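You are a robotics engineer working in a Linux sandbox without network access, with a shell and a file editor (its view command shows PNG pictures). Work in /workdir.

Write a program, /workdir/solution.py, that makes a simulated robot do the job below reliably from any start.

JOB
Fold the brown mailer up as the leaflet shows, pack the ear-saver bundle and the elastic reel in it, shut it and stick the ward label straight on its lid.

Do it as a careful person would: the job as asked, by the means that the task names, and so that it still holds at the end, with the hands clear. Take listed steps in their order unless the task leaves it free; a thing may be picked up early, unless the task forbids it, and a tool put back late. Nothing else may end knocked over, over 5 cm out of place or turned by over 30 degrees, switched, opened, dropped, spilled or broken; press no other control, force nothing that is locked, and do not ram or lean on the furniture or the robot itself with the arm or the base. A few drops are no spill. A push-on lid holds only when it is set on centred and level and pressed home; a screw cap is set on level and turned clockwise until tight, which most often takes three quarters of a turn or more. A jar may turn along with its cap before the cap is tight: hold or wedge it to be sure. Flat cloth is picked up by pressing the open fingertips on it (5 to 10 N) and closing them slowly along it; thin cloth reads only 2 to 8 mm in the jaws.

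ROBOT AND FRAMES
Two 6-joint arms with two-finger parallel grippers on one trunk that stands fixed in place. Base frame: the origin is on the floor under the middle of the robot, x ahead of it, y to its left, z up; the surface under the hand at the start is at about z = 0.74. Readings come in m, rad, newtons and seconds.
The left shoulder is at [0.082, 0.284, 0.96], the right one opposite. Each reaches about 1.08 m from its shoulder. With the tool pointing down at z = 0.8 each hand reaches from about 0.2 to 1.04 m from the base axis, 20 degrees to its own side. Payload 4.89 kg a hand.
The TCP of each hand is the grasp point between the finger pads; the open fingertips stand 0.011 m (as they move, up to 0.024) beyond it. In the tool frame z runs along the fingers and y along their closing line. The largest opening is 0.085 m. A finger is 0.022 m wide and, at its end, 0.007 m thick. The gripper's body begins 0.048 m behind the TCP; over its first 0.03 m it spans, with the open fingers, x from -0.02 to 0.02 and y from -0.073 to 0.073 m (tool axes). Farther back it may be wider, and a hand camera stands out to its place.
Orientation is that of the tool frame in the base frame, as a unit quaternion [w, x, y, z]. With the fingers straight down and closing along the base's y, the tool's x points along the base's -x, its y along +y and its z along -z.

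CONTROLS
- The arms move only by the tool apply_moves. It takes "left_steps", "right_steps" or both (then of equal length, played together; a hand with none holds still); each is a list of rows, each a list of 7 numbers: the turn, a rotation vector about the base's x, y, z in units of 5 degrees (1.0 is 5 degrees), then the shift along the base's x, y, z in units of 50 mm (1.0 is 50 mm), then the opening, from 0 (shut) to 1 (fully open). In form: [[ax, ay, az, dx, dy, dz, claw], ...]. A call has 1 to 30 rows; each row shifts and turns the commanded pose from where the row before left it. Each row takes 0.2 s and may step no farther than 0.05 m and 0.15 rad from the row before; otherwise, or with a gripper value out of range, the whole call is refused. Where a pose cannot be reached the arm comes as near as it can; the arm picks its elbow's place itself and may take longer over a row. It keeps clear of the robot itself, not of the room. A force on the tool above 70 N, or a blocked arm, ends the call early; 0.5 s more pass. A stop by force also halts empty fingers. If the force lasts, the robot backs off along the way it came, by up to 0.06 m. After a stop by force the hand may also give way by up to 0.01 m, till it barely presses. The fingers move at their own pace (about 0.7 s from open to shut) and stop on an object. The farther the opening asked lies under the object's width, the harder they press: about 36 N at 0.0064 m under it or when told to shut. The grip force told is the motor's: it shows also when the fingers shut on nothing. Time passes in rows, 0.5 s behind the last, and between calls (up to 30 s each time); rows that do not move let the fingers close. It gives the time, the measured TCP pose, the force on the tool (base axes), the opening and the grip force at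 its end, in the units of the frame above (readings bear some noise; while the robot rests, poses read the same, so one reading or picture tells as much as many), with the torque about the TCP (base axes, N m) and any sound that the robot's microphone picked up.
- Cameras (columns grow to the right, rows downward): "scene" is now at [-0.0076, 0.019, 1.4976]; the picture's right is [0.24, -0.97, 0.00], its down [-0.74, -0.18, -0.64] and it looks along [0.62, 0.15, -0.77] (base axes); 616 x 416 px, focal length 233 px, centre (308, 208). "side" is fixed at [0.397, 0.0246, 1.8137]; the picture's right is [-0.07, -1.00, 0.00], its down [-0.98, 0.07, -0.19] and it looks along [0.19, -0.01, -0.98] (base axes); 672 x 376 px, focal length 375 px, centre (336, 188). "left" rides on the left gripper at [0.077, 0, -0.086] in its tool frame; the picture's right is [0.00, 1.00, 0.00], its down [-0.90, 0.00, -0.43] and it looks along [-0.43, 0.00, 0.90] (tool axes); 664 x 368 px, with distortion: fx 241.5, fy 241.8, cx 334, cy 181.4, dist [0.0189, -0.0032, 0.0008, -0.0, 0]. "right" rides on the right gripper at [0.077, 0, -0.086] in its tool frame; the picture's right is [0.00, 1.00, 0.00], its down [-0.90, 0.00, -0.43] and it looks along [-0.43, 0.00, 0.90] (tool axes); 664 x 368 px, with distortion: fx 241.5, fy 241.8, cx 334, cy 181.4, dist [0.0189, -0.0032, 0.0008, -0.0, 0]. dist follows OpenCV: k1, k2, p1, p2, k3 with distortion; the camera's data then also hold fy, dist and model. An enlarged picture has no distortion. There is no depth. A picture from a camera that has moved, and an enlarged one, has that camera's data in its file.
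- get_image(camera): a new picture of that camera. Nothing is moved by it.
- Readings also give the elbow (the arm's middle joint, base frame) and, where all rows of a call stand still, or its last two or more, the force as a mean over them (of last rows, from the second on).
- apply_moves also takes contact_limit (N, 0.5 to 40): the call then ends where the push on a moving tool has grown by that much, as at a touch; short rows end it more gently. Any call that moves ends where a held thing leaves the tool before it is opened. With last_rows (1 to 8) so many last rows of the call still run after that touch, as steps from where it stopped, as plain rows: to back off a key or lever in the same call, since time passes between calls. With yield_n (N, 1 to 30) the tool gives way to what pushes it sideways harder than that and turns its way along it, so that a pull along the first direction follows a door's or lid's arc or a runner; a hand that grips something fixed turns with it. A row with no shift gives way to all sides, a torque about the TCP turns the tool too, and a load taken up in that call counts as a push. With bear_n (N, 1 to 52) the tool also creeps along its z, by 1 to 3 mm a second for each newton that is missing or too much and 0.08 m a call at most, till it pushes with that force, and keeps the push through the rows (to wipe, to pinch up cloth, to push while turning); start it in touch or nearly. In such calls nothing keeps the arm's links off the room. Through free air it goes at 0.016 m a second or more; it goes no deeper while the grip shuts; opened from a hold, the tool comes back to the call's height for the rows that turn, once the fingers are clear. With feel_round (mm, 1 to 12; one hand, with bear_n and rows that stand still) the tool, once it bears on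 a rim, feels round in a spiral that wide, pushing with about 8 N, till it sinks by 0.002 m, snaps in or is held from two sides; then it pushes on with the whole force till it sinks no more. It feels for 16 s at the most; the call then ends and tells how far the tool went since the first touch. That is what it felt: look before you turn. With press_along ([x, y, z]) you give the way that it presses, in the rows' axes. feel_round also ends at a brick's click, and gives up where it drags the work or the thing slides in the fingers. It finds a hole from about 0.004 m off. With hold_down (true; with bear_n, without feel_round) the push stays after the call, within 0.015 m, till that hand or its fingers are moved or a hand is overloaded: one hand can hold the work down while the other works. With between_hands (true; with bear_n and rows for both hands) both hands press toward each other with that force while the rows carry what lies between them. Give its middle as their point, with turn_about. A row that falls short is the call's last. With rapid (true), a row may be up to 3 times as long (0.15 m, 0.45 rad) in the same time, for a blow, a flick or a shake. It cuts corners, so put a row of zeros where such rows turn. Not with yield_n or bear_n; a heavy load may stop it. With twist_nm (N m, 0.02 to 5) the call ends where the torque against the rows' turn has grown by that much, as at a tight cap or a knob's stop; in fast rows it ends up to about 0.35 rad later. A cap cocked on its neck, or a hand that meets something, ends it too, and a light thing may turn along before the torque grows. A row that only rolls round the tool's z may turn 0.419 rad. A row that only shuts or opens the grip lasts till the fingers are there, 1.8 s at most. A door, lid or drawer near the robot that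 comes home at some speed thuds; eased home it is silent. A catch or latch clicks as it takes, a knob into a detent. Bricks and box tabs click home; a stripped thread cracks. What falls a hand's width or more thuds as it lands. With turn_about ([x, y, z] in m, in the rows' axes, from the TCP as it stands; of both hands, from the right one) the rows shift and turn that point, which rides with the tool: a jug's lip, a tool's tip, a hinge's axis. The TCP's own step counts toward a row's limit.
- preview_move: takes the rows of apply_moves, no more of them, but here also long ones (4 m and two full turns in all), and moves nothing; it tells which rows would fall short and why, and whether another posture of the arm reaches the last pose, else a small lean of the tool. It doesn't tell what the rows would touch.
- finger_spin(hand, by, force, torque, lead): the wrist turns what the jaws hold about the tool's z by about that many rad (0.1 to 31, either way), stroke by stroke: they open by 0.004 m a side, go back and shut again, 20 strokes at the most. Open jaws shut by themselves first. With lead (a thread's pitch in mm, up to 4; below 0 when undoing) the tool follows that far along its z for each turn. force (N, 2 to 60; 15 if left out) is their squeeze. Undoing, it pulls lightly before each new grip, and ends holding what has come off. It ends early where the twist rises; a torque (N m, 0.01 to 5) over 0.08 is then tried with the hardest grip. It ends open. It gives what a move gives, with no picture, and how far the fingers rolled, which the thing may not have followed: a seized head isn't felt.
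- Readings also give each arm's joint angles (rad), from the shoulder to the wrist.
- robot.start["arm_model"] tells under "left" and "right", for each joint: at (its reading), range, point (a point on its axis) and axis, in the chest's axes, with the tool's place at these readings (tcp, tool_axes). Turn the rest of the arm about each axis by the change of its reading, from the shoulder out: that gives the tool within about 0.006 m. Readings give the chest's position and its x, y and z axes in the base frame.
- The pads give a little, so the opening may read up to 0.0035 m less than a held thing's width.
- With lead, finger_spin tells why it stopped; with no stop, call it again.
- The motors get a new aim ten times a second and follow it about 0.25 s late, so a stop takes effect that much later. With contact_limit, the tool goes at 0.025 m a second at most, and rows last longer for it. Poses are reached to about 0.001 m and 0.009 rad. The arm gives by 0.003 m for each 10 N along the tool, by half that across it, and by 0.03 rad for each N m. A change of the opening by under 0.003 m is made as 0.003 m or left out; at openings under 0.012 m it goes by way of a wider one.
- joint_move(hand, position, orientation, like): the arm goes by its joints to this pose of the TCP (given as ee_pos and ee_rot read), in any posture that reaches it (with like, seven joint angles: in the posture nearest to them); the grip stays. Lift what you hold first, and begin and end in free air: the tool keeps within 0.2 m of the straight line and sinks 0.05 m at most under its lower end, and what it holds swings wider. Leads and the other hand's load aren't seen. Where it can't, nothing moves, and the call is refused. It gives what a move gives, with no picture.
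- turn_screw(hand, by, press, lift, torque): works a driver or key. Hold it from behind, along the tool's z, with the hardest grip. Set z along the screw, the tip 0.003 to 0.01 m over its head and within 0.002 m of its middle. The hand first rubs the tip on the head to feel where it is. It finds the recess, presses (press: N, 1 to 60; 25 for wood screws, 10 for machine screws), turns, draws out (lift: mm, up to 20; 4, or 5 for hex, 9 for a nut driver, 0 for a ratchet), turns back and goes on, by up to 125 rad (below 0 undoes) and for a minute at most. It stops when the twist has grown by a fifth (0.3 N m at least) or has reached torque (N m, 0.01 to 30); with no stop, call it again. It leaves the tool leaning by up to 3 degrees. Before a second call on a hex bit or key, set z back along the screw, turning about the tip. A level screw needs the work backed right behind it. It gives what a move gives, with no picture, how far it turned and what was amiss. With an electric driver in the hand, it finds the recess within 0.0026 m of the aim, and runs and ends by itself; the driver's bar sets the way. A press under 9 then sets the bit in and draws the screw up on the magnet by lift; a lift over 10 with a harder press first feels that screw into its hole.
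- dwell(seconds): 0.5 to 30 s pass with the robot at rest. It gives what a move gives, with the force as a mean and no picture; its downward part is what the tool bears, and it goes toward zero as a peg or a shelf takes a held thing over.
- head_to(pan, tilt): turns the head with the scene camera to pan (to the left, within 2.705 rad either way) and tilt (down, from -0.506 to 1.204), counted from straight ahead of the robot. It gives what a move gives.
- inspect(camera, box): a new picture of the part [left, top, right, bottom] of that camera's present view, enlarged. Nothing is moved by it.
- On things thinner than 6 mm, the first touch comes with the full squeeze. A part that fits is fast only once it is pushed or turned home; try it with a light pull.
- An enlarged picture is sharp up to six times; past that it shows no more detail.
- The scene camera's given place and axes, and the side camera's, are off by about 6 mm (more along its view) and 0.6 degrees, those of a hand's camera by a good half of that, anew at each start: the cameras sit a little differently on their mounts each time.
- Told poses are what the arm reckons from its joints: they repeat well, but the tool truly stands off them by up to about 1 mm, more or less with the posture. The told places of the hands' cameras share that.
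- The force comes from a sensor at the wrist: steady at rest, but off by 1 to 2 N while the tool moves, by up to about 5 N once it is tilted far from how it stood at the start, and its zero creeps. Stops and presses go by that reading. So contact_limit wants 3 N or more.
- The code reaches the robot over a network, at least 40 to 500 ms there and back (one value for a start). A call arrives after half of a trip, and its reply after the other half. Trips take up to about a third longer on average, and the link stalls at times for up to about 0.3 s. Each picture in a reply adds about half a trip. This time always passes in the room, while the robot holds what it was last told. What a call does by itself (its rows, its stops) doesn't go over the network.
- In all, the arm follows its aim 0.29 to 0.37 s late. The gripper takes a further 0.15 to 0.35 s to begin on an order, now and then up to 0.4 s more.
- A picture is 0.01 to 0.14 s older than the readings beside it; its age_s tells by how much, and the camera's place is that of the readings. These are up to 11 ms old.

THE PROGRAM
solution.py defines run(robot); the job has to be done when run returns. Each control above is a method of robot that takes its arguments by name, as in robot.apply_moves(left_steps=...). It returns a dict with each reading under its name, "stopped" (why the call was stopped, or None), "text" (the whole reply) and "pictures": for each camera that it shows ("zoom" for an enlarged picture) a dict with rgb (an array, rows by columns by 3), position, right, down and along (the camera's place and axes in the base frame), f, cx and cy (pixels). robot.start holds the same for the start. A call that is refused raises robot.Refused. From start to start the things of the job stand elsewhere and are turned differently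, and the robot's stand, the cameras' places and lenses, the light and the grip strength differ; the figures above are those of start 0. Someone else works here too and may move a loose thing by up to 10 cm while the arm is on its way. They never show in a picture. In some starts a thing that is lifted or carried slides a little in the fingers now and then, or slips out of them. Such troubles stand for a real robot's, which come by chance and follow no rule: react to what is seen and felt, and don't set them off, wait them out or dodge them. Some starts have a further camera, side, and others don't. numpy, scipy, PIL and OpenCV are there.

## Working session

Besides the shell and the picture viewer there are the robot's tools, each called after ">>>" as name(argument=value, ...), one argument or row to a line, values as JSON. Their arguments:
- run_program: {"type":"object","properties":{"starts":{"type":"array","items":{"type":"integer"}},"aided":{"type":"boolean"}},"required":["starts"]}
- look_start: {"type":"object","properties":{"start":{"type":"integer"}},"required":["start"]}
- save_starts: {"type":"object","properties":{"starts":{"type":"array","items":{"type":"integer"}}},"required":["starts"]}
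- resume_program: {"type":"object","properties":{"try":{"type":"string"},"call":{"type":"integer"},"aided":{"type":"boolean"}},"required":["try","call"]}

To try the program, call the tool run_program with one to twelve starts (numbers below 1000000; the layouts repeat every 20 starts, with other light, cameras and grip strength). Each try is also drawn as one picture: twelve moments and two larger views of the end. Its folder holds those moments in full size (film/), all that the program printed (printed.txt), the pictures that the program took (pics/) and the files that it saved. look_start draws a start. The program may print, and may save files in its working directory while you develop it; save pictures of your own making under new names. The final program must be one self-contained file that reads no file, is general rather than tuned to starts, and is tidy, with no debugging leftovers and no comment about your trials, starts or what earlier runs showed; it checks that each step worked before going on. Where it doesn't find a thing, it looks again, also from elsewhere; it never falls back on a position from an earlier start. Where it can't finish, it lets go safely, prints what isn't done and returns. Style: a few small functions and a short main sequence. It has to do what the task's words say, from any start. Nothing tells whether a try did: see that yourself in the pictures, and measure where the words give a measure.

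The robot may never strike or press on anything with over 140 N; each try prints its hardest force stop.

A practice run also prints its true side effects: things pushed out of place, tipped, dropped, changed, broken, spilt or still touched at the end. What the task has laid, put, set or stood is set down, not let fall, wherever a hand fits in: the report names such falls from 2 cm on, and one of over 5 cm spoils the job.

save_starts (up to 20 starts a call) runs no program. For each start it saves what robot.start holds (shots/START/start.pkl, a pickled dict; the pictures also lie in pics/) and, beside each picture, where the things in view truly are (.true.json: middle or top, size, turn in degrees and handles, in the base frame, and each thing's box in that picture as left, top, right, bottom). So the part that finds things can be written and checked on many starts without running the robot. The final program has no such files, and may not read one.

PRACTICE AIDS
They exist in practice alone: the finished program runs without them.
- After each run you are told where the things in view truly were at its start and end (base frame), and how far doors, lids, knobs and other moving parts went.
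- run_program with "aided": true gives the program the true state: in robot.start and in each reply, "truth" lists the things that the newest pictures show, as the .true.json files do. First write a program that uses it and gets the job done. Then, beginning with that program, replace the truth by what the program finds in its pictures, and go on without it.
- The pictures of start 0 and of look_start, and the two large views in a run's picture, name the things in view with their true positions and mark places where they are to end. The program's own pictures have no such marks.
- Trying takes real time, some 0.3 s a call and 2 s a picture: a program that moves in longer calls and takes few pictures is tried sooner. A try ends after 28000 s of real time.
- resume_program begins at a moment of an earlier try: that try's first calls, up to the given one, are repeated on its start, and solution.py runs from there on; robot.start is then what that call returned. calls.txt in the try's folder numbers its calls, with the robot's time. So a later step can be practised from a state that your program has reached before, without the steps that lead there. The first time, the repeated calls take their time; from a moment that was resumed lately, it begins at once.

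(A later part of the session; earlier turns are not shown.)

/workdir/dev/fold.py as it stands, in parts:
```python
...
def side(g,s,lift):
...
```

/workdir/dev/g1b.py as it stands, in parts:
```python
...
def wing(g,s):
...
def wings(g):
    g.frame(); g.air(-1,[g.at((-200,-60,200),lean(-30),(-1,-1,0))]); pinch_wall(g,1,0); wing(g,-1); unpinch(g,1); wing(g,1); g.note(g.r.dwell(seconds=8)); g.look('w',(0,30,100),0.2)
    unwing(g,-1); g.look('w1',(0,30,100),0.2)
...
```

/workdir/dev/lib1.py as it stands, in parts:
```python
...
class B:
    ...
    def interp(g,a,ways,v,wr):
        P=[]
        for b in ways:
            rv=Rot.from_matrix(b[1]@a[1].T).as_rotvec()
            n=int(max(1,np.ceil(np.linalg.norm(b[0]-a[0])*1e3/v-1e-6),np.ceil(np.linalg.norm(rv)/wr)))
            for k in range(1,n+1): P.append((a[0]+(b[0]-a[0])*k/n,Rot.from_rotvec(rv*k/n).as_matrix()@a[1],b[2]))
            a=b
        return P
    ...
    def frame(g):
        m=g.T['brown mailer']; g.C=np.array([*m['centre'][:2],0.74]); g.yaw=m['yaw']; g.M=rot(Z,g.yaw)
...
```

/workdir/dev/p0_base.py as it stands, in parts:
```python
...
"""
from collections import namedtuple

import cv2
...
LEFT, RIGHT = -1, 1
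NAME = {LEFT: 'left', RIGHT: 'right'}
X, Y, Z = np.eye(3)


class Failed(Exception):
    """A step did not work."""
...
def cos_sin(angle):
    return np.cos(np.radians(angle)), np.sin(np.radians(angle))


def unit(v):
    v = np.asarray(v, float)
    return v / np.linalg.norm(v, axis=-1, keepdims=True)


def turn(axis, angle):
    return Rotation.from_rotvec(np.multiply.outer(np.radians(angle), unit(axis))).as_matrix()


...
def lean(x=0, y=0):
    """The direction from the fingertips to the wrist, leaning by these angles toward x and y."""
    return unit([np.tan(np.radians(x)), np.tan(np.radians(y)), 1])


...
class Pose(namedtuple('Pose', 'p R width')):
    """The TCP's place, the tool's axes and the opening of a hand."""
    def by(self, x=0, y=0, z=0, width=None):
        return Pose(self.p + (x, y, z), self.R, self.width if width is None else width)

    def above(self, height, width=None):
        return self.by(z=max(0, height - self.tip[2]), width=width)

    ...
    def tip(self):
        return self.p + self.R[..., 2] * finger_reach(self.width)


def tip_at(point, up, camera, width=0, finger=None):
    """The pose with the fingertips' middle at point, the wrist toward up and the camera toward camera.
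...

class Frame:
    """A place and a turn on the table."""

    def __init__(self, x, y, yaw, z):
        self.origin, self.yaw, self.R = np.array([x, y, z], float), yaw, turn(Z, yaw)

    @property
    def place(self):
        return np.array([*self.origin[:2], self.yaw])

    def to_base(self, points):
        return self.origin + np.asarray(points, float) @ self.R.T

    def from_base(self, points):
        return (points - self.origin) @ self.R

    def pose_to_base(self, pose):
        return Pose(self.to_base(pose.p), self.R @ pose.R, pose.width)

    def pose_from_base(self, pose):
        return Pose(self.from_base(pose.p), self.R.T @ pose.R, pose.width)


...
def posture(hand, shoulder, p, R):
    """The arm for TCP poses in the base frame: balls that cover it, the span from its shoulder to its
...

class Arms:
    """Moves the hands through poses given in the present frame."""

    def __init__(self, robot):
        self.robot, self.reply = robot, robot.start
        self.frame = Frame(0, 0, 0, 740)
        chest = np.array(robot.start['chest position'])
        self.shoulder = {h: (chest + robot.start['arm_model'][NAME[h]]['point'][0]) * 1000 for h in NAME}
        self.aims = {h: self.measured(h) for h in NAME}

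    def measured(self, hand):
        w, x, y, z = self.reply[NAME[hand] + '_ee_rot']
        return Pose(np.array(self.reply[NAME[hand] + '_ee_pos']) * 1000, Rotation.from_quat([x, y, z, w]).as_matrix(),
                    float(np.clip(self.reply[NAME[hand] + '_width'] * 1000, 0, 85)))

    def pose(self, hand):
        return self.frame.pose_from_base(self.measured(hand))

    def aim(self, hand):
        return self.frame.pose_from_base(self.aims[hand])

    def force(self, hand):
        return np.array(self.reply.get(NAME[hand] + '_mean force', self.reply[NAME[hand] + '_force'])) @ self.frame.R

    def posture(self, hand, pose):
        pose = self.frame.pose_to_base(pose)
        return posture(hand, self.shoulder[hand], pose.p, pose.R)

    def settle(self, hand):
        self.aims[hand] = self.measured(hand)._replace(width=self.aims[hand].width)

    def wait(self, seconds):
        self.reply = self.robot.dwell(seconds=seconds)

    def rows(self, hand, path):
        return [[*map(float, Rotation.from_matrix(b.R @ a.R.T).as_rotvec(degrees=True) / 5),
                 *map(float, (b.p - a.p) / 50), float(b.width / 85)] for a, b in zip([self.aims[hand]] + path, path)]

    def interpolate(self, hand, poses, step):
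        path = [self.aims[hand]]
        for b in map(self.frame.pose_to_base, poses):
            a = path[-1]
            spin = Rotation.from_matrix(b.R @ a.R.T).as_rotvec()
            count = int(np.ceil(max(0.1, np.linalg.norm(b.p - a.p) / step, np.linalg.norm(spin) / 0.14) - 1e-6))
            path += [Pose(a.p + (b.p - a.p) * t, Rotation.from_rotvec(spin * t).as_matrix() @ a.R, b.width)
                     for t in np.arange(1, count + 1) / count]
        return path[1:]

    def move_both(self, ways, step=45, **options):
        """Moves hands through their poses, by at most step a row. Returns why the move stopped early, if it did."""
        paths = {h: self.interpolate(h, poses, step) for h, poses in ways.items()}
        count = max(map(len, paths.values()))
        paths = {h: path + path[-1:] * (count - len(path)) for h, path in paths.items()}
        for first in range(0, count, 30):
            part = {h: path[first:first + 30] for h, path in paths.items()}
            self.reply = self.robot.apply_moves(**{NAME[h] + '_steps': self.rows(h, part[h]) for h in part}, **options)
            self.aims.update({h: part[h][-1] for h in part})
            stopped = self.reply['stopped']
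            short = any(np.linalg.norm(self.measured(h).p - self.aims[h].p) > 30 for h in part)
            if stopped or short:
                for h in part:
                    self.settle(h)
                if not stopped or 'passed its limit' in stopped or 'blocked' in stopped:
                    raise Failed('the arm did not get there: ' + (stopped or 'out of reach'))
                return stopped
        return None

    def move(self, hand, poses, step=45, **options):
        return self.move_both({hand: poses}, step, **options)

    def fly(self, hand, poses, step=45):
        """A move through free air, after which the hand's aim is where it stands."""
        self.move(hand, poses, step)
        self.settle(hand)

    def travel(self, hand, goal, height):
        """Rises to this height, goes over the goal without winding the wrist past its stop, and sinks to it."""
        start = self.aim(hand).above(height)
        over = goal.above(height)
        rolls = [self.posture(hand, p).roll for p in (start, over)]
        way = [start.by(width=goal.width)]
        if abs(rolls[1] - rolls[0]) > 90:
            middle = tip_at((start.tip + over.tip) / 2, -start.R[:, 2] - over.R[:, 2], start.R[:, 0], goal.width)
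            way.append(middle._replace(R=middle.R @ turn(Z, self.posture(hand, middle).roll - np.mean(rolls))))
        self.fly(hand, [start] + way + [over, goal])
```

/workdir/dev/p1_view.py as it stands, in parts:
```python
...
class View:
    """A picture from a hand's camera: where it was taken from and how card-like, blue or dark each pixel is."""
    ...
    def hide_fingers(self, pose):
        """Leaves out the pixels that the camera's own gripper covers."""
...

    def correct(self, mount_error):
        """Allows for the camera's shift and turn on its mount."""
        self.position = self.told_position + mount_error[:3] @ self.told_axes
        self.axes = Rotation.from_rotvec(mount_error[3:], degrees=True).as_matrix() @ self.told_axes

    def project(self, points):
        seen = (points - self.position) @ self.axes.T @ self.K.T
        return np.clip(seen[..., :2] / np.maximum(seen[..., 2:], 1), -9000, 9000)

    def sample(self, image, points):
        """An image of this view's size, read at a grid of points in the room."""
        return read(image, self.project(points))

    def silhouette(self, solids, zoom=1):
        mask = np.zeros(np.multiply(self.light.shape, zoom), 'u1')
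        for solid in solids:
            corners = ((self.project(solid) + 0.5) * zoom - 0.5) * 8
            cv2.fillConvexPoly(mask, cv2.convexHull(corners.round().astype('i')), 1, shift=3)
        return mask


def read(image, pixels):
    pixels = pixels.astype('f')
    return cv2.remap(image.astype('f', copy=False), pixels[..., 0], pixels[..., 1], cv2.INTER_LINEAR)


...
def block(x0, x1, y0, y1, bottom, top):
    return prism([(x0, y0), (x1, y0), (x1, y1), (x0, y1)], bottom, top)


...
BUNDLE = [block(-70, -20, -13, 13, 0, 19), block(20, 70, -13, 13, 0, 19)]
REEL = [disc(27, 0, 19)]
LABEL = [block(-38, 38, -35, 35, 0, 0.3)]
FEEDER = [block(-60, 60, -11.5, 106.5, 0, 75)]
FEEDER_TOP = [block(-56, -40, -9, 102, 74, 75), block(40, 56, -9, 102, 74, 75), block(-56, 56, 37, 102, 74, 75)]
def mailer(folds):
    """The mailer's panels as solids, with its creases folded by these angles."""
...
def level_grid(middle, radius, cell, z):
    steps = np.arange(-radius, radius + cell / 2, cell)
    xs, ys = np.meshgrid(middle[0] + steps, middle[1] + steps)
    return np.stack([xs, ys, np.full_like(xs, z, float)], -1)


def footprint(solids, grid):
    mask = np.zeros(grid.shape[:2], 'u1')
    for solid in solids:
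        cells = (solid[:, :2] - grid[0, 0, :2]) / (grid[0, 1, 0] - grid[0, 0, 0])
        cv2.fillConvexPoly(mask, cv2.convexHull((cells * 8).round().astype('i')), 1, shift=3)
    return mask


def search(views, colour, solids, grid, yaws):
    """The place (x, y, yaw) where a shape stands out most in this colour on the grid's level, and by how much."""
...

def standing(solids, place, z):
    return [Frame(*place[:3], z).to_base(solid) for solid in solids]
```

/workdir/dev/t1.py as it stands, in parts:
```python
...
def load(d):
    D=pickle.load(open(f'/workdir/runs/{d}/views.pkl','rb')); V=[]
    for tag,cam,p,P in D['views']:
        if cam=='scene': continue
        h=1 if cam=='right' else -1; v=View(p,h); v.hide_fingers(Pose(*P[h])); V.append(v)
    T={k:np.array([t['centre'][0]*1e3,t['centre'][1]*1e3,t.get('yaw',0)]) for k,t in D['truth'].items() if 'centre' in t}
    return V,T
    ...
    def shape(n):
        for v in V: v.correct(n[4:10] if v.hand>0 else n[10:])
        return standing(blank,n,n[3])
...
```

View /tmp/a.png

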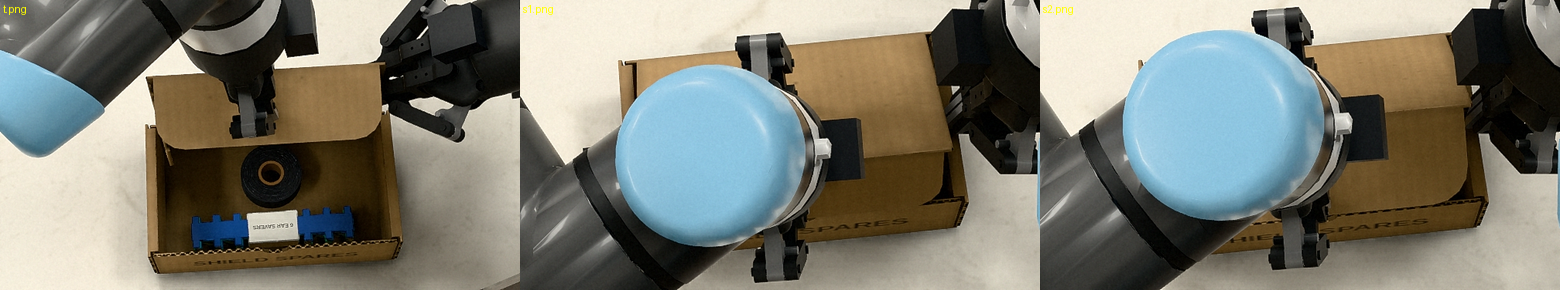

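```bash
cd /workdir; python - <<'E'
s=open('dev/p0_base.py').read()
i=s.index('class Arms:')
s=s[:i].replace('from collections import namedtuple\n','import re\nfrom collections import namedtuple\n')+'''class Arms:
    """Moves the hands through poses given in the present frame."""

    def __init__(self, robot):
        self.robot, self.reply, self.clicks = robot, robot.start, 0
        self.frame = Frame(0, 0, 0)
        chest = np.array(robot.start['chest position'])
        self.shoulder = {h: (chest + robot.start['arm_model'][NAME[h]]['point'][0]) * 1000 for h in NAME}
        self.aims = {h: self.measured(h) for h in NAME}

    def measured(self, hand):
        w, x, y, z = self.reply[NAME[hand] + '_ee_rot']
        return Pose(np.array(self.reply[NAME[hand] + '_ee_pos']) * 1000, Rotation.from_quat([x, y, z, w]).as_matrix(),
                    float(np.clip(self.reply[NAME[hand] + '_width'] * 1000, 0, 85)))

    def aim(self, hand):
        return self.frame.pose_from_base(self.aims[hand])

    def force(self, hand):
        return np.array(self.reply.get(NAME[hand] + '_mean force', self.reply[NAME[hand] + '_force'])) @ self.frame.R

    def roll(self, hand, pose):
        pose = self.frame.pose_to_base(pose)
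        return posture(hand, self.shoulder[hand], pose.p, pose.R).roll

    def settle(self, hand):
        self.aims[hand] = self.measured(hand)._replace(width=self.aims[hand].width)

    def wait(self, seconds):
        self.reply = self.robot.dwell(seconds=seconds)

    def rows(self, hand, path):
        return [[*map(float, Rotation.from_matrix(b.R @ a.R.T).as_rotvec(degrees=True) / 5),
                 *map(float, (b.p - a.p) / 50), float(b.width / 85)] for a, b in zip([self.aims[hand]] + path, path)]

    def interpolate(self, ways, step):
        """Equally long paths from the hands' aims through their poses, by at most step a row."""
        paths = {h: [self.aims[h]] for h in ways}
        for hand, path in paths.items():
            for b in ways[hand]:
                a = path[-1]
                spin = Rotation.from_matrix(b.R @ a.R.T).as_rotvec()
                count = np.ceil(max(0.1, np.linalg.norm(b.p - a.p) / step, np.linalg.norm(spin) / 0.14) - 1e-6)
                path += [Pose(a.p + (b.p - a.p) * t, Rotation.from_rotvec(spin * t).as_matrix() @ a.R, b.width)
                         for t in np.arange(1, count + 1) / count]
        count = max(map(len, paths.values()))
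        return {h: path[1:] + path[-1:] * (count - len(path)) for h, path in paths.items()}

    def play(self, paths, **options):
        """Runs the paths. Returns whether a touch ended them early."""
        while any(paths.values()):
            part = {h: path[:30] for h, path in paths.items()}
            self.reply = self.robot.apply_moves(**{NAME[h] + '_steps': self.rows(h, part[h]) for h in part}, **options)
            self.clicks += sum(line.count('click') for line in self.reply['text'].splitlines() if 'heard' in line)
            self.aims.update({h: part[h][-1] for h in part})
            stopped = self.reply['stopped'] or ''
            if not stopped and all(np.linalg.norm(self.measured(h).p - self.aims[h].p) < 30 for h in part):
                paths = {h: path[30:] for h, path in paths.items()}
                continue
            row = int(re.search(r'row (\\d+)|$', stopped)[1] or 1)
            rest = {h: paths.get(h, [])[row:] or [self.aims[h]] for h in NAME}
            for hand in NAME if stopped else part:
                self.settle(hand)
            if 'left the tool' in stopped:
                paths = self.interpolate(rest, 45)
            elif 'contact_limit' in options and stopped:
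                return True
            else:
                raise Failed('an arm did not get there: ' + (stopped or 'out of reach'))
        return False

    def move_both(self, ways, step=45, **options):
        ways = {h: [self.frame.pose_to_base(pose) for pose in poses] for h, poses in ways.items()}
        return self.play(self.interpolate(ways, step), **options)

    def move(self, hand, poses, step=45, **options):
        return self.move_both({hand: poses}, step, **options)

    def fly_both(self, ways, step=45):
        """A move through free air, after which the hands' aims are where they stand."""
        self.move_both(ways, step)
        for hand in ways:
            self.settle(hand)

    def fly(self, hand, poses, step=45):
        self.fly_both({hand: poses}, step)

    def travel(self, goals, height):
        """Hands rise to this height and go to their goals from above, without winding a wrist past its stop."""
        ways = {}
        for hand, goal in goals.items():
            start, over = self.aim(hand).above(height), goal.above(height)
            middle = tip_at((start.tip + over.tip) / 2, -start.R[:, 2] - over.R[:, 2], start.R[:, 0], goal.width)
            unwind = self.roll(hand, middle) - (self.roll(hand, start) + self.roll(hand, over)) / 2
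            ways[hand] = [start, middle._replace(R=middle.R @ turn(Z, unwind)), over, goal]
        self.fly_both(ways)


'''
s=s.replace('''    def __init__(self, x, y, yaw, z):
        self.origin, self.yaw, self.R = np.array([x, y, z], float), yaw, turn(Z, yaw)
''','''    def __init__(self, x, y, yaw):
        self.origin, self.yaw, self.R = np.array([x, y, TABLE], float), yaw, turn(Z, yaw)
''').replace("X, Y, Z = np.eye(3)\n","X, Y, Z = np.eye(3)\nFRONT = -Y\nTABLE = 740\n")
s=s.replace('''class Frame:''','''def touching(point, normal, up, camera=FRONT, gap=0):
    """The pose with the shut fingertips against a face that has this point and normal."""
    R = tip_at(point, up, camera).R
    return tip_at(point + normal * (np.abs(normal @ R[:, :2]) @ (11, 6.5) + gap), up, camera)


class Frame:''')
open('dev/p0_base.py','w').write(s)
E
cat > dev/p2_moves.py <<'E'
# ---------------------------------------------------------------- moves: holding and sliding

def watch(hand):
    """Where a hand waits and looks at the mailer."""
    return tip_at((hand * 200, -60, 220), Z, FRONT + 0.8 * hand * X, 85)


def withdraw(arms, *hands):
    arms.fly_both({h: [arms.aim(h).above(110), watch(h)] for h in hands})


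def press(arms, hand, point, up, force, camera=FRONT):
    """Presses the shut fingertips down on a point with this force and stays there."""
    pose = touching(point, Z, up, camera)
    arms.fly(hand, [arms.aim(hand).above(100), pose.by(z=70), pose.by(z=8)])
    before = arms.force(hand)
    arms.move(hand, [pose.by(z=-force / 3)], 6)
    felt = arms.force(hand) - before
    arms.move(hand, [arms.aim(hand).by(felt[0] / 3, felt[1] / 3, (felt[2] - force) / 2.6)], 5)


def pinch(arms, hand, pose):
    """Shuts the fingers on a wall and presses it down on the table."""
    arms.move(hand, [pose.by(width=w) for w in (3, 0, 0)])
    arms.move(hand, [pose.by(z=-5.5, width=0)], 4)


def unpinch(arms, hand):
    pose = arms.aim(hand)
    arms.move(hand, [pose.by(z=5, width=26)] * 2)
    arms.fly(hand, [Pose(pose.p - 70 * pose.R[:, 2], pose.R, 26), watch(hand)])


def over_grip(hand, grips, toward_robot):
    outward = unit(np.subtract(grips[hand], grips[-hand]))
    return touching(grips[hand], Z, Z + 0.3 * outward, toward_robot + outward)


def drag(arms, grips, toward_robot, pivot, shift, angle):
    """Drags the mailer under both hands' fingertips, which overshoot because they creep over the card."""
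    poses = {h: over_grip(h, grips, toward_robot) for h in NAME}
    arms.fly_both({h: [poses[h].above(110), poses[h].by(z=7)] for h in NAME})
    arms.move_both({h: [poses[h].by(z=-5.5)] for h in NAME}, 5)
    parts = 1.35 * np.arange(1, 6) / 5
    arms.move_both({h: [poses[h].by(*(pivot + turn(Z, angle * t) @ (grips[h] - pivot) + shift * t - grips[h] - 5.5 * Z))
                        for t in parts] for h in NAME})
    arms.fly_both({h: [arms.aim(h).by(z=60), arms.aim(h).above(240, 85)] for h in NAME})


# ---------------------------------------------------------------- moves: front and back wall

def notch_pose(hand, angle, back, height=-1.5):
    """The shut fingertips in the thumb notch, with floor and front wall tipped up about the back crease."""
    c, s = cos_sin(angle)
    up = np.array([0, s, c])
    return tip_at((0, 56.5, 1.5) + (178.5 + back) * np.array([0, -c, s]) + (height - 1.5) * up, up, hand * X)


def wedge_up(arms, hand):
    """Jams the fingertips in the thumb notch and lifts it, so that the front edge stays off the table."""
    arms.fly(hand, [notch_pose(hand, 0, 10, 60), notch_pose(hand, 0, 10, 7)])
    before = arms.force(hand)
    arms.move(hand, [notch_pose(hand, 0, back) for back in (10, 9.9, 3, -2)], 4)
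    back = -2 - np.clip(10.5 + (arms.force(hand) - before)[1], -6, 10.5) / 3.3
    arms.move(hand, [notch_pose(hand, 0, back)], 4)
    arms.move(hand, [notch_pose(hand, a, back - 1.5 * min(1, a / 20)) for a in range(1, 38, 2)])
    arms.move(hand, [notch_pose(hand, a, back - 1) for a in (30, 23, 16)], 20)
    clear = notch_pose(hand, 16, 15, 0)
    arms.fly(hand, [clear, clear.by(y=-25, z=10)], 20)


def under_front(hand, floor, wall, depth=20, gap=0):
    """One open finger under the front wall, with the floor and the wall at these angles to the table."""
    (cf, sf), (cw, sw), (ct, st) = cos_sin(floor), cos_sin(wall), cos_sin(np.clip(88 - wall, 0, 25))
    up = np.array([0, -st, ct])
    along = 62.8 - depth * (wall > 88)
    point = np.array([hand * 50, 56.5 - 113 * cf - along * cw - 1.5 * sw, 1.5 + 113 * sf + along * sw - 1.5 * cw])
    point -= up * depth * (wall <= 88) + gap * np.array([0, ct, st])
    return tip_at(point + up * max(0, 2.5 - point[2]) / ct, up, hand * X, 60, FRONT)


def scoop(arms, hand):
    """Slides a finger under the front edge and heaves it up until the back crease gives."""
    def at(inward, z=1.8):
        return tip_at((hand * 50, -119.3 + inward, z), lean(0, -25), hand * X, 60, FRONT)

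    arms.fly(hand, [at(-25, 40), at(-9, 10)])
    before = arms.force(hand)
    arms.move(hand, [at(-8), at(0)], 5)
    for inward in (3, 5.5, 8, 11):
        arms.move(hand, [at(inward)], 5)
        push = (before - arms.force(hand))[1]
        if push > 4:
            break
    inward -= push / 2.7
    first, depth, preload = max(1, 0.9 + 0.7 * inward), np.clip(inward / 0.42, 0, 20), 2 * (push > 4)
    arms.move(hand, [under_front(hand, a, a, np.interp(a, (20, 38), (depth, 20)), np.interp(a, (20, 38), (-preload, 0)))
                     for a in (first, first + 2, 13, 20, 29, 38, 48, 58)], 12)
    arms.move(hand, [under_front(hand, a, a) for a in (46, 34, 22, 12)], 30)


def fold_front(arms, hand):
    """Folds the front wall up. The other hand is left pressing the floor."""
    def on_floor(angle, z=0):
        c, s = cos_sin(angle)
        return tip_at((-hand * 28, 67.5 - 52 * c + 1.5 * s, 5.2 + 52 * s + z), lean(-hand * 20, -5), FRONT)

    def at_wall(angle, gap=0):
        return under_front(hand, 0, angle, np.interp(angle, (50, 80), (20, 15)), gap)

    press(arms, -hand, (-hand * 55, 100, 3), lean(-hand * 22, 5), 32)
    wedge_up(arms, hand)
    scoop(arms, hand)
    arms.fly(-hand, [arms.aim(-hand).above(50), on_floor(50, 10), on_floor(40)])
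    arms.move(-hand, [on_floor(a) for a in (30, 20, 12)], 8)
    arms.move_both({-hand: [on_floor(a, z) for a, z in ((9, -1), (6, -3), (3, -6), (0, -9), (0, -13), (0, -17))],
                    hand: [under_front(hand, *a) for a in ((9, 13), (6, 16), (3, 20), (0, 25), (0, 28), (0, 31))]}, 10)
    arms.move(hand, [at_wall(a) for a in (42, 54, 66, 78, 88, 100, 112, 124, 132, 139)], 12)
    clear = at_wall(62, 6)
    arms.fly(hand, [at_wall(a) for a in (124, 108, 92, 78, 62)] + [clear, clear.by(y=-10, z=70)], 20)
    arms.fly(hand, [watch(hand)])


def behind_lid(hand, angle, x=70, outward=45, radius=180, backward=0):
    """The shut fingertips behind back wall and lid, which stand at this angle."""
    c, s = cos_sin(angle)
    gap = 11 * s + 32 * max(c, 0) + 4 * max(-c, 0) + 1.5
    return tip_at((hand * x, 56.5 + radius * c + gap * s, max(7, 1.5 + radius * s - gap * c)),
                  lean(hand * outward, backward), FRONT)


def raise_back(arms, hand):
    """Lifts back wall and lid from under the lid while the other hand presses the floor."""
    arms.fly(hand, [tip_at((hand * 150, 100, 140), lean(hand * 45), FRONT),
                    tip_at((hand * 125, 245, 110), lean(hand * 45), FRONT), behind_lid(hand, 12, 110).by(y=8)])
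    arms.move(hand, [behind_lid(hand, 12).by(y=8)], 15)
    arms.move(hand, [behind_lid(hand, a) for a in (22, 35, 45, 60, 75, 86)], 30)
    arms.move(hand, [behind_lid(hand, a) for a in (78, 65, 52, 38)])


def set_back(arms, hand):
    """Folds the back wall far over and holds it there, so that it springs back to upright."""
    def at(angle):
        return behind_lid(hand, angle, np.interp(angle, (130, 145), (70, 45)), np.interp(angle, (130, 145), (45, 28)),
                          np.interp(angle, (88, 105, 125), (180, 110, 56)), np.interp(angle, (70, 95), (0, 15)))

    press(arms, -hand, (-hand * 195, 0, 3), lean(-hand * 20), 38)
    arms.move(hand, [at(a) for a in (55, 70, 88, 105, 125, 135, 145, 156, 166)], 25)
    arms.wait(18)
    arms.fly(hand, [at(a) for a in (145, 130, 115, 100, 88)] + [behind_lid(hand, 84, 130, backward=10)], 40)
    arms.fly(hand, [tip_at((hand * 215, 70, 190), lean(hand * 35), FRONT), watch(hand)])
    withdraw(arms, -hand)


# ---------------------------------------------------------------- moves: side walls

def pinch_front(arms, hand):
    """Gathers the leaning front wall upright between the fingers and holds it."""
    def at(y, z, width):
        return tip_at((hand * 45, y, z), lean(hand * 14), hand * X, width)

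    arms.fly(hand, [at(-78, 30, 85).by(hand * 20, 0, 75), at(-78, 30, 85)])
    arms.move(hand, [at(-72, 30, 74), at(-66, 31, 60), at(-61, 32, 46), at(-58, 33, 32), at(-56.5, 34, 18)])
    pinch(arms, hand, at(-56.5, 34, 0))


def fold_ear(arms, hand, end):
    """Sweeps the ear at the front (-1) or back (1) into the box, far enough that it stays in."""
    def at(angle, gap=1.5):
        c, s = cos_sin(angle)
        up = (hand * 0.75, -end * 0.2 * max(0, angle - 60) / 95, 0.66)
        return touching((hand * (100 + 32 * c), end * (56.5 - 32 * s), 16), np.array([hand * s, end * c, 0]), up, gap=gap)

    start, clear = at(0, 17.5), at(90, 13.5)
    last = [start] if end < 0 else [start.by(hand * 32, 40, 8), start.by(-hand * 14, 38)]
    arms.fly(hand, [start.by(hand * 46, -end * 60, 25), start.by(hand * 46, 0, 15)] + last)
    arms.move(hand, [at(a) for a in (0, 10, 20, 32, 45, 60, 75, 90, 105, 119, 133, 147, 160)], 12)
    arms.fly(hand, [at(130), at(105), clear, clear.by(hand * 35, 0, 40)], 25)


def fold_ears(arms, hand):
    arms.fly(hand, [tip_at((hand * 200, -60, 120), lean(hand * 45), FRONT)])
    fold_ear(arms, hand, -1)
    fold_ear(arms, hand, 1)


def raise_side(arms, hand, lift):
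    """Gets under the side flap while the holding hand lifts the box, and stands the flap up."""
    def at(angle):
        c, s = cos_sin(angle)
        radius, gap = np.interp(angle, (0, 45), (118, 112)), np.interp(angle, (0, 30, 60, 90), (16, 16, 8, 7))
        return tip_at((hand * (103.3 + radius * c + gap * s), np.interp(angle, (10, 60), (-20, 0)),
                       max(5, 1.5 + radius * s - gap * c)), lean(hand * np.interp(angle, (20, 60), (42, 30))), FRONT)

    holding = arms.aim(-hand)
    arms.move_both({hand: [at(0).by(hand * 29, 0, 55), at(0).by(hand * 28)], -hand: [holding.by(z=lift)]}, 25)
    arms.move(hand, [at(0)], 10)
    arms.move_both({hand: [at(10), at(18)], -hand: [holding]}, 12)
    arms.move(hand, [at(a) for a in (30, 45, 60, 75, 90)], 22)


def roll_side(arms, hand):
    """Rolls the inner wall over the ears and levers its tabs into their slots. Ends astride the wall."""
    def inner(x, z, width=0, outward=0):
        return tip_at((hand * x, 0, z), lean(hand * outward), FRONT, width, -hand * X)

    def lever(tilt, width, z=0):
        up = lean(-hand * tilt)
        return tip_at((hand * 104.9, 0, 46 + z) - 34 * up, up, FRONT, width, hand * X)

    def astride(z, width):
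        return tip_at((hand * 100, 0, z), Z, FRONT, width)

    arms.move(hand, [inner(100, 112, 0, 25), inner(88, 107, 0, 18), inner(75, 96, 0, 10), inner(66, 82), inner(63, 66)], 10)
    arms.move(hand, [inner(63, 66, width) for width in (12, 24, 36, 48, 60, 72, 72)])
    arms.move(hand, [inner(63, 54, 72), inner(63, 46, 68)], 6)
    arms.move(hand, [inner(*a) for a in ((64, 43, 60), (66, 39, 52), (69, 35, 44), (74, 28, 34), (80, 21, 26), (84, 17, 22))]
              + [lever(0, 17, 2), lever(0, 13, 1), lever(0, 13)])
    before = arms.clicks
    for tilts in ((3, 6, 9), (11, 13), (15, 17), (19, 21)):
        arms.move(hand, [lever(tilt, 13) for tilt in tilts])
        if arms.clicks >= before + 2:
            break
    arms.move(hand, [lever(0.7 * tilts[-1], 16, 2), lever(0.35 * tilts[-1], 20, 8), lever(0, 24, 14), astride(40, 30),
                     astride(80, 30)])
    arms.move(hand, [astride(76, 0)] * 2)
    arms.move(hand, [astride(58, 0)], 5)
    arms.move(hand, [astride(76, 0), astride(76, 30), astride(76, 30)])


def take_over(arms, hand):
    """The hand that stands over its finished side wall holds the box by it, and the other lets go."""
    pose = tip_at((hand * 100, 0, 25), Z, FRONT, 30)
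    arms.move(hand, [pose], 20)
    pinch(arms, hand, pose)
    unpinch(arms, -hand)


# ---------------------------------------------------------------- moves: the lid

def hold_front(arms, hand):
    def at(z):
        return tip_at((0, -56.5, z), lean(hand * 14), hand * X, 22)

    arms.fly(hand, [at(150).by(hand * 30, -20), at(85), at(36)])
    pinch(arms, hand, at(36))


def pinch_wing(arms, hand):
    """Sweeps a wing of the upright lid forward, and pinches it flat against the lid."""
    def finger(x, y, width=0):
        return tip_at((hand * (x + 6.3), y, 121), lean(hand * 55), hand * X, width, FRONT)

    def sweep(angle, gap=0):
        c, s = cos_sin(angle)
        return finger(92 + 38 * c + 1.5 * s, 63 - 38 * s + 1.5 * c + gap)

    arms.fly(hand, [sweep(0).by(hand * 70, -60, 60), sweep(0).by(hand * 55, 22, 15), sweep(0, 20)])
    arms.move(hand, [sweep(a) for a in (0, 12, 25, 38, 52, 66, 80)], 10)
    arms.move(hand, [finger(100, 26, width) for width in (12, 24, 36, 46, 46)])
    arms.move(hand, [finger(*a) for a in ((92, 26, 46), (85, 27, 43), (78, 28, 40), (72, 31, 35), (67, 35, 28), (63, 40, 21),
                                          (61, 46, 14), (60, 50, 9), (60, 53, 4), (60, 54, 2), (60, 54, 2))])


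def leave_wing(arms, hand):
    pose = arms.aim(hand)
    arms.move(hand, [pose.by(y=8 - width / 2, width=width) for width in (16, 30, 44)]
              + [pose.by(hand * 20, -16, 8, 48), pose.by(hand * 45, -16, 20, 48)])
    arms.fly(hand, [pose.by(hand * 100, -40, 55, 48), watch(hand)])


def fold_wings(arms, hand):
    """Folds both wings. The other hand is left holding the lid upright by its wing."""
    hold_front(arms, -hand)
    pinch_wing(arms, hand)
    unpinch(arms, -hand)
    pinch_wing(arms, -hand)
    arms.wait(3)
    leave_wing(arms, hand)


def over_tuck(hand, lid, tuck, slack=0):
    """The fingers astride the crease between lid and tuck flap, with the lid tipped forward by this angle."""
    (cl, sl), (ct, st), tilt = cos_sin(lid), cos_sin(lid + tuck), np.interp(lid, (20, 66), (0, 15))
    corner = np.array([0, 56.5 - 109.5 * sl, 63 + 109.5 * cl])
    finger = corner + 36 * np.array([0, -st, ct]) + 1.5 * np.array([0, ct, st])
    width = ((corner - finger) @ (0, cl, sl) + 1.5) / cos_sin(lid - tilt)[0]
    return tip_at(finger, lean(hand * 8, -tilt), hand * X, width + slack, FRONT)


def fold_tuck(arms, hand):
    """Folds the tuck flap and keeps it folded, while the other hand lets go of the lid."""
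    def finger(y, z, width=0):
        return tip_at((0, y, z), lean(hand * 8), hand * X, width, FRONT)

    def sweep(angle, gap=0):
        c, s = cos_sin(angle)
        return finger(63 - 40 * s + 1.5 * c + gap, 174 + 40 * c + 1.5 * s)

    arms.fly(hand, [tip_at((hand * 150, 0, 270), lean(hand * 20), hand * X), sweep(0, 20).by(z=50), sweep(0, 20)])
    arms.move(hand, [sweep(a) for a in (0, 12, 25, 38, 52, 66, 78)], 10)
    arms.move(hand, [finger(23, 184, width) for width in (12, 24, 36, 48, 48)])
    arms.move(hand, [over_tuck(hand, *a) for a in ((0, 88, 10), (0, 98, 7), (1, 106, 4), (3, 112, 0))], 6)
    leave_wing(arms, -hand)


def shut_lid(arms, hand):
    """Guides the tuck flap in behind the front wall, and pushes the lid down with the rear finger."""
    press(arms, -hand, (-hand * 101, 5, 66), lean(-hand * 14), 19, -hand * X)
    arms.move(hand, [over_tuck(hand, a, np.interp(a, (0, 50), (112, 117))) for a in (8, 16, 24, 32, 40, 48, 55, 61, 66)], 10)
    pose = arms.aim(hand)
    rear = pose.tip + pose.R[:, 1] * np.sign(pose.R[1, 1]) * pose.width / 2
    arms.move(hand, [tip_at(rear - sink * Z, lean(hand * 8, -tilt), hand * X, width, Y) for sink, tilt, width in
                     ((0, 12, 60), (1, 8, 66), (2, 4, 72), (4, 0, 78), (8, 0, 80), (12, 0, 80), (16, 0, 80), (20, 0, 80))])
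    arms.fly(hand, [arms.aim(hand).above(100)])


def press_lid_home(arms, hand):
    press(arms, hand, (0, -38, 63), lean(hand * 8), 8, hand * X)
    arms.wait(3)
    withdraw(arms, LEFT, RIGHT)


# ---------------------------------------------------------------- moves: the label

def on_label(side, pitch, width=0):
    """The fingers on the label's free corner at this side, in the label's frame."""
    c, s = cos_sin(pitch)
    return tip_at((side * 27, -11.5 - 9 * c, 9 * s), (0, -c, s), side * X, width)


def before_feeder(side):
    return tip_at((0, -60, 190), lean(0, -15), side * X, 70)


def peel_label(arms, hand, side):
    """Pinches the label's overhanging corner and peels it off the feeder."""
    pose = on_label(side, 24, 24).by(z=75.5)
    arms.fly(hand, [pose.by(0, -50, 30), pose.by(0, -30, -3)])
    arms.move(hand, [pose.by(z=-3)], 8)
    arms.move(hand, [on_label(side, 24, width).by(z=75.5) for width in (12, 0, 0, 0)])
    arms.move(hand, [on_label(side, pitch).by(z=75.5) for pitch in (45, 60)]
              + [on_label(side, 60).by(-0.4 * side * k, 0.3 * k, 75.5 + k) for k in (6, 15, 25, 35, 50, 65, 80)], 4)
    arms.move(hand, [on_label(side, 30).by(-27 * side, -20, 175)], 10)


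def over_lid(side, height):
    return on_label(side, 30).by(LABEL_X, 0.1 * height, 65.1 + height)


def lay_label(arms, hand, side, correction=lambda pose: pose):
    """Lays the label on the lid. The other hand presses it there while the fingers open and leave."""
    arms.move(hand, [correction(over_lid(side, height)) for height in (22, 12, 5, 0)], 5)
    press(arms, -hand, (LABEL_X - side * 8, 14, 64), lean(-hand * 20), 14)
    pose = arms.aim(hand)
    upward = pose.R[:, 1] * np.sign(pose.R[2, 1])
    arms.move(hand, [pose.by(*upward * width / 2, width) for width in (8, 16, 16)])
    arms.move(hand, [arms.aim(hand).by(0, -30, 8)], 5)
    arms.fly(hand, [arms.aim(hand).by(hand * 60, -30, 70), watch(hand)])


def press_label(arms, hand):
    """Presses the label down all over."""
    for x, y in ((-25, 23), (0, 23), (25, 23), (25, 0), (0, 0), (-25, 0), (-25, -23), (0, -23), (25, -23)):
        pose = tip_at((LABEL_X + x, y, 64), Z, FRONT)
        arms.move(hand, [arms.aim(hand).above(74), pose.by(z=10), pose.by(z=3), pose.by(z=-4), pose.by(z=-4)], 15)
    withdraw(arms, hand)


E
sed -i 's/^FEEDER = /LABEL_X = 16\nFEEDER = /; s/def standing(solids, place, z):/def standing(solids, place, z=0):/; s/return \[Frame(\*place\[:3\], z).to_base(solid) for solid in solids\]/return [Frame(*place[:3]).to_base(solid + z * Z) for solid in solids]/' dev/p1_view.py; grep -h -o '"name": "goal[^}]*' shots/*/pics/*side.true.json | head -3; python - <<'E'
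import json,glob
for f in sorted(glob.glob('/workdir/shots/0/pics/*side.true.json')):
    d=json.load(open(f)); print([k for k in d]); print([t for t in d['things'] if 'mailer' not in t['name']][:2])
E
```

```text
['time_s', 'things']
[{'name': 'ear-saver bundle', 'centre': [0.432, 0.421, 0.749], 'size': [0.14, 0.028, 0.019], 'yaw': 24.0, 'tilt': 0, 'foot_top_z': [0.74, 0.759], 'box': [178, 235, 209, 284]}, {'name': 'elastic reel', 'centre': [0.528, 0.384, 0.749], 'size': [0.054, 0.054, 0.019], 'yaw': -62.0, 'tilt': 0, 'foot_top_z': [0.74, 0.759], 'box': [195, 214, 217, 234]}]
```

```bash
cd /workdir; sed -i 's/(-hand \* 101, 5, 66)/(-hand * 109, 5, 63.5)/' dev/p2_moves.py; python - <<'E'
s=open('dev/p1_view.py').read()
s=s.replace("LABEL_X = 16","LABEL_X = 18")
s=s.replace('''    def correct(self, mount_error):''','''    def hide_balls(self, balls, radii):
        for ball, radius in zip(balls, radii):
            if (ball - self.position) @ self.axes[2] > radius:
                outline = self.project(ball + 1.35 * radius * unit(np.argwhere(np.ones((4, 4, 4))) - 1.5))
                cv2.fillConvexPoly(self.clear, cv2.convexHull(outline.astype('i')), 0)

    def correct(self, mount_error):''')
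s=s.replace('''def standing(''','''def sweep(views, colour, shape, guess, spans):
    """Moves each number in turn, within its span, to where the shape covers most of the colour."""
    weights = [(np.minimum(getattr(view, colour), 1) - 0.5) * view.clear for view in views]

    def cover(numbers):
        solids = shape(numbers)
        return sum((view.silhouette(solids) * weight).sum() for view, weight in zip(views, weights))

    numbers = np.array(guess, float)
    for scale in (1, 0.5, 0.15):
        for change in np.diag(spans)[np.nonzero(spans)] * scale:
            trials = [(cover(numbers + change * t) - 25 * abs(t), t) for t in np.linspace(-1, 1, 11)]
            numbers = numbers + change * max(trials)[1]
    return numbers


def standing(''')
open('dev/p1_view.py','w').write(s)
E
cat > dev/p3_plan.py <<'E'
# ---------------------------------------------------------------- finding room to work

def round_kernel(radius):
    return cv2.getStructuringElement(cv2.MORPH_ELLIPSE, (2 * radius + 1,) * 2)


class Room:
    """Where the table is and what stands on it, as distances on a grid."""
    CELL, TALL = 8, 280
    GRID = level_grid((700, 0), 1200, CELL, TABLE)

    def __init__(self, views, known):
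        """Reads the table from pictures. Whatever is on it besides the known solids counts as tall."""
        bare, covered = np.zeros((2,) + self.GRID.shape[:2])
        for view in views:
            shade = cv2.GaussianBlur(view.light, (0, 0), 1)
            rough = cv2.morphologyEx(shade, cv2.MORPH_GRADIENT, round_kernel(2)) / shade
            plain = (shade > 0.55) & (view.brown < 0.45) & (rough < 0.1)
            open_view = view.clear * (1 - cv2.dilate(view.silhouette(known), round_kernel(9)))
            bare += view.sample(open_view * plain, self.GRID) > 0.5
            covered += view.sample(open_view * ~plain, self.GRID) > 0.5
        things = cv2.dilate(footprint(known, self.GRID), round_kernel(5))
        bare = cv2.morphologyEx(((bare > covered) | (things > covered)).astype('u1'), cv2.MORPH_OPEN, round_kernel(4))
        labels, _ = ndimage.label(bare)
        bare = labels == np.bincount(labels[things * bare > 0]).argmax()
        self.bare,self.covered=bare,covered
        places = self.GRID[bare & (covered == 0) & (things == 0)]
        table = footprint([places], self.GRID)
        on_table = np.ones_like(bare)
        for axis in turn(Z, cv2.minAreaRect(places[:, :2].astype('f'))[2]).T[:2]:
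            low, high = (places @ axis).min(), (places @ axis).max()
            on_table &= ((self.GRID @ axis > low + 20) | (high < 0)) & ((self.GRID @ axis < high - 20) | (low > 0))
        tall = cv2.morphologyEx((on_table & ~bare & (things == 0)).astype('u1'), cv2.MORPH_OPEN, round_kernel(3))
        self.support = self.distance(table == 0) - self.distance(table == 1)
        self.fixed = [(self.TALL, self.distance(tall == 1)), (60, self.distance(self.GRID[..., 0] < 160))]
        self.loose = {}

    def distance(self, mask):
        return (ndimage.distance_transform_edt(~mask) * self.CELL).astype('f')

    def put(self, name, solids):
        self.loose[name] = np.vstack(solids)[:, 2].max() - TABLE, self.distance(footprint(solids, self.GRID) == 1)

    def look_up(self, field, points):
        cells = ((points[..., :2] - self.GRID[0, 0, :2]) / self.CELL + 0.5).astype(int).clip(0, len(field) - 1)
        return field[cells[..., 1], cells[..., 0]]

    def clearance(self, points, without=()):
        """How far points are from everything that stands on the table."""
        things = self.fixed + [thing for name, thing in self.loose.items() if name not in without]
        return np.min([np.hypot(self.look_up(field, points), np.maximum(0, points[..., 2] - TABLE - height))
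                       for height, field in things], axis=0)


E
cat > dev/t2.py <<'E'
for f in('p0_base','p1_view','p3_plan'): exec(open(f'/workdir/dev/{f}.py').read())
import pickle,time
from PIL import Image
SH={h:np.array([60,-420*h,960.]) for h in NAME}
def load(d):
    D=pickle.load(open(f'/workdir/runs/{d}/views.pkl','rb')); V=[]
    for tag,cam,p,P in D['views']:
        if cam=='scene': continue
        h=1 if cam=='right' else -1; v=View(p,h); v.hide_fingers(Pose(*P[h]))
        for k in NAME:
            a=posture(k,SH[k],P[k][0],P[k][1]); v.hide_balls(a.balls[10*(k==h):],a.radii[10*(k==h):])
        V.append(v)
    T={k:np.array([t['centre'][0]*1e3,t['centre'][1]*1e3,t.get('yaw',0)]) for k,t in D['truth'].items() if 'centre' in t}
    return V,T
def draw(room,views,marks=()):
    G=room.GRID; w=sum(v.sample(v.clear,G) for v in views)+1e-3
    im=(sum(v.sample(v.rgb,G)*v.sample(v.clear,G)[...,None] for v in views)/w[...,None]*200).clip(0,255).astype('u1')
    im[room.fixed[0][1]==0]=im[room.fixed[0][1]==0]//2+(100,0,0)
    im[np.abs(room.support)<9]=(0,255,0)
    for h,f in room.loose.values(): im[(f>0)&(f<9)]=(0,0,255)
    for pts,c in marks:
        q=((pts[:,:2]-G[0,0,:2])/8).round().astype(int).clip(0,300); im[q[:,1],q[:,0]]=c
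    return np.ascontiguousarray(im.transpose(1,0,2)[::-1,::-1][65:240,45:290])
if __name__=='__main__':
  out=[]
  for d in ('040_start37','040_start22','040_start35','041_start23'):
    V,T=load(d); K=standing(mailer({}),T['brown mailer'])+standing(FEEDER,T['ward label'])+standing(BUNDLE+[block(-20,20,-14,14,0,19)],T['ear-saver bundle'])+standing(REEL,T['elastic reel'])
    r=Room(V[:2],K); out.append(draw(r,V[:2]))
  Image.fromarray(np.vstack([np.hstack(out[:2]),np.hstack(out[2:])])).resize((980,700),0).save('/tmp/a.png')
E
python dev/t2.py
```

```text
<string>:17: RuntimeWarning: divide by zero encountered in divide
```

View /tmp/a.png

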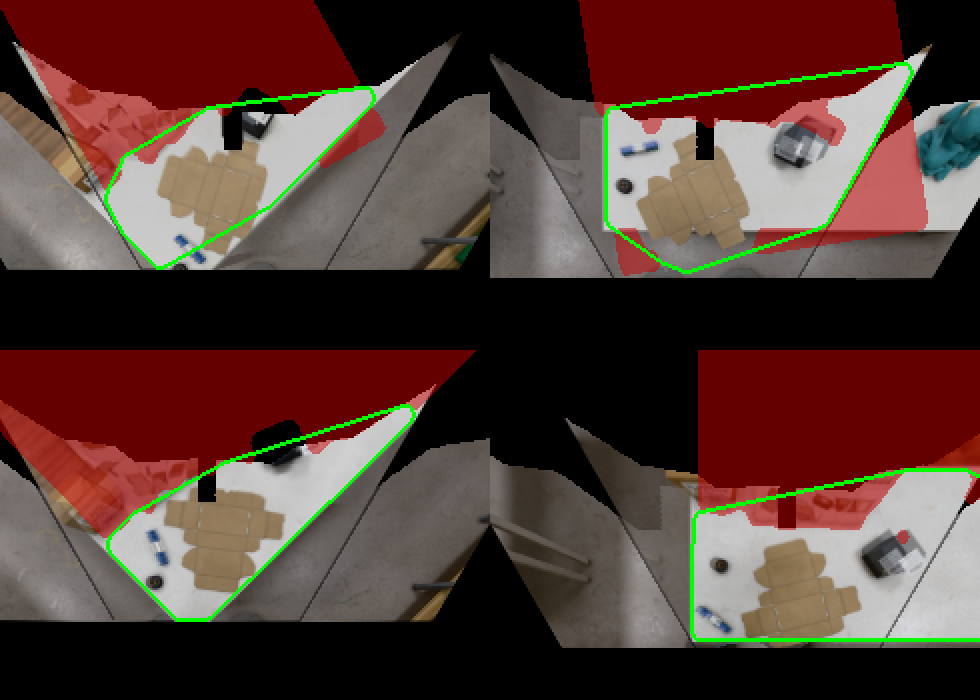

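```bash
cd /workdir; cat > dev/x5.py <<'E'
import pickle
def run(robot):
    a=Arms(robot); mid=np.mean([a.aim(h).tip[1] for h in NAME]); V=[]; T={}
    for x,z,t in((400,470,0),(500,490,-25)):
        a.travel({h:tip_at((x,mid-h*270,z),lean(t),-X,85) for h in NAME},400)
        for h in NAME:
            r=robot.get_image(camera=NAME[h]); V.append(('s',NAME[h],r['pictures'][NAME[h]],{k:tuple(a.measured(k)) for k in NAME}))
            T.update({t['name']:t for t in r['truth']})
    pickle.dump(dict(views=V,truth=T),open('views.pkl','wb'))
E
dev/mk p0_base.py x5.py
```

```text
(no output)
```

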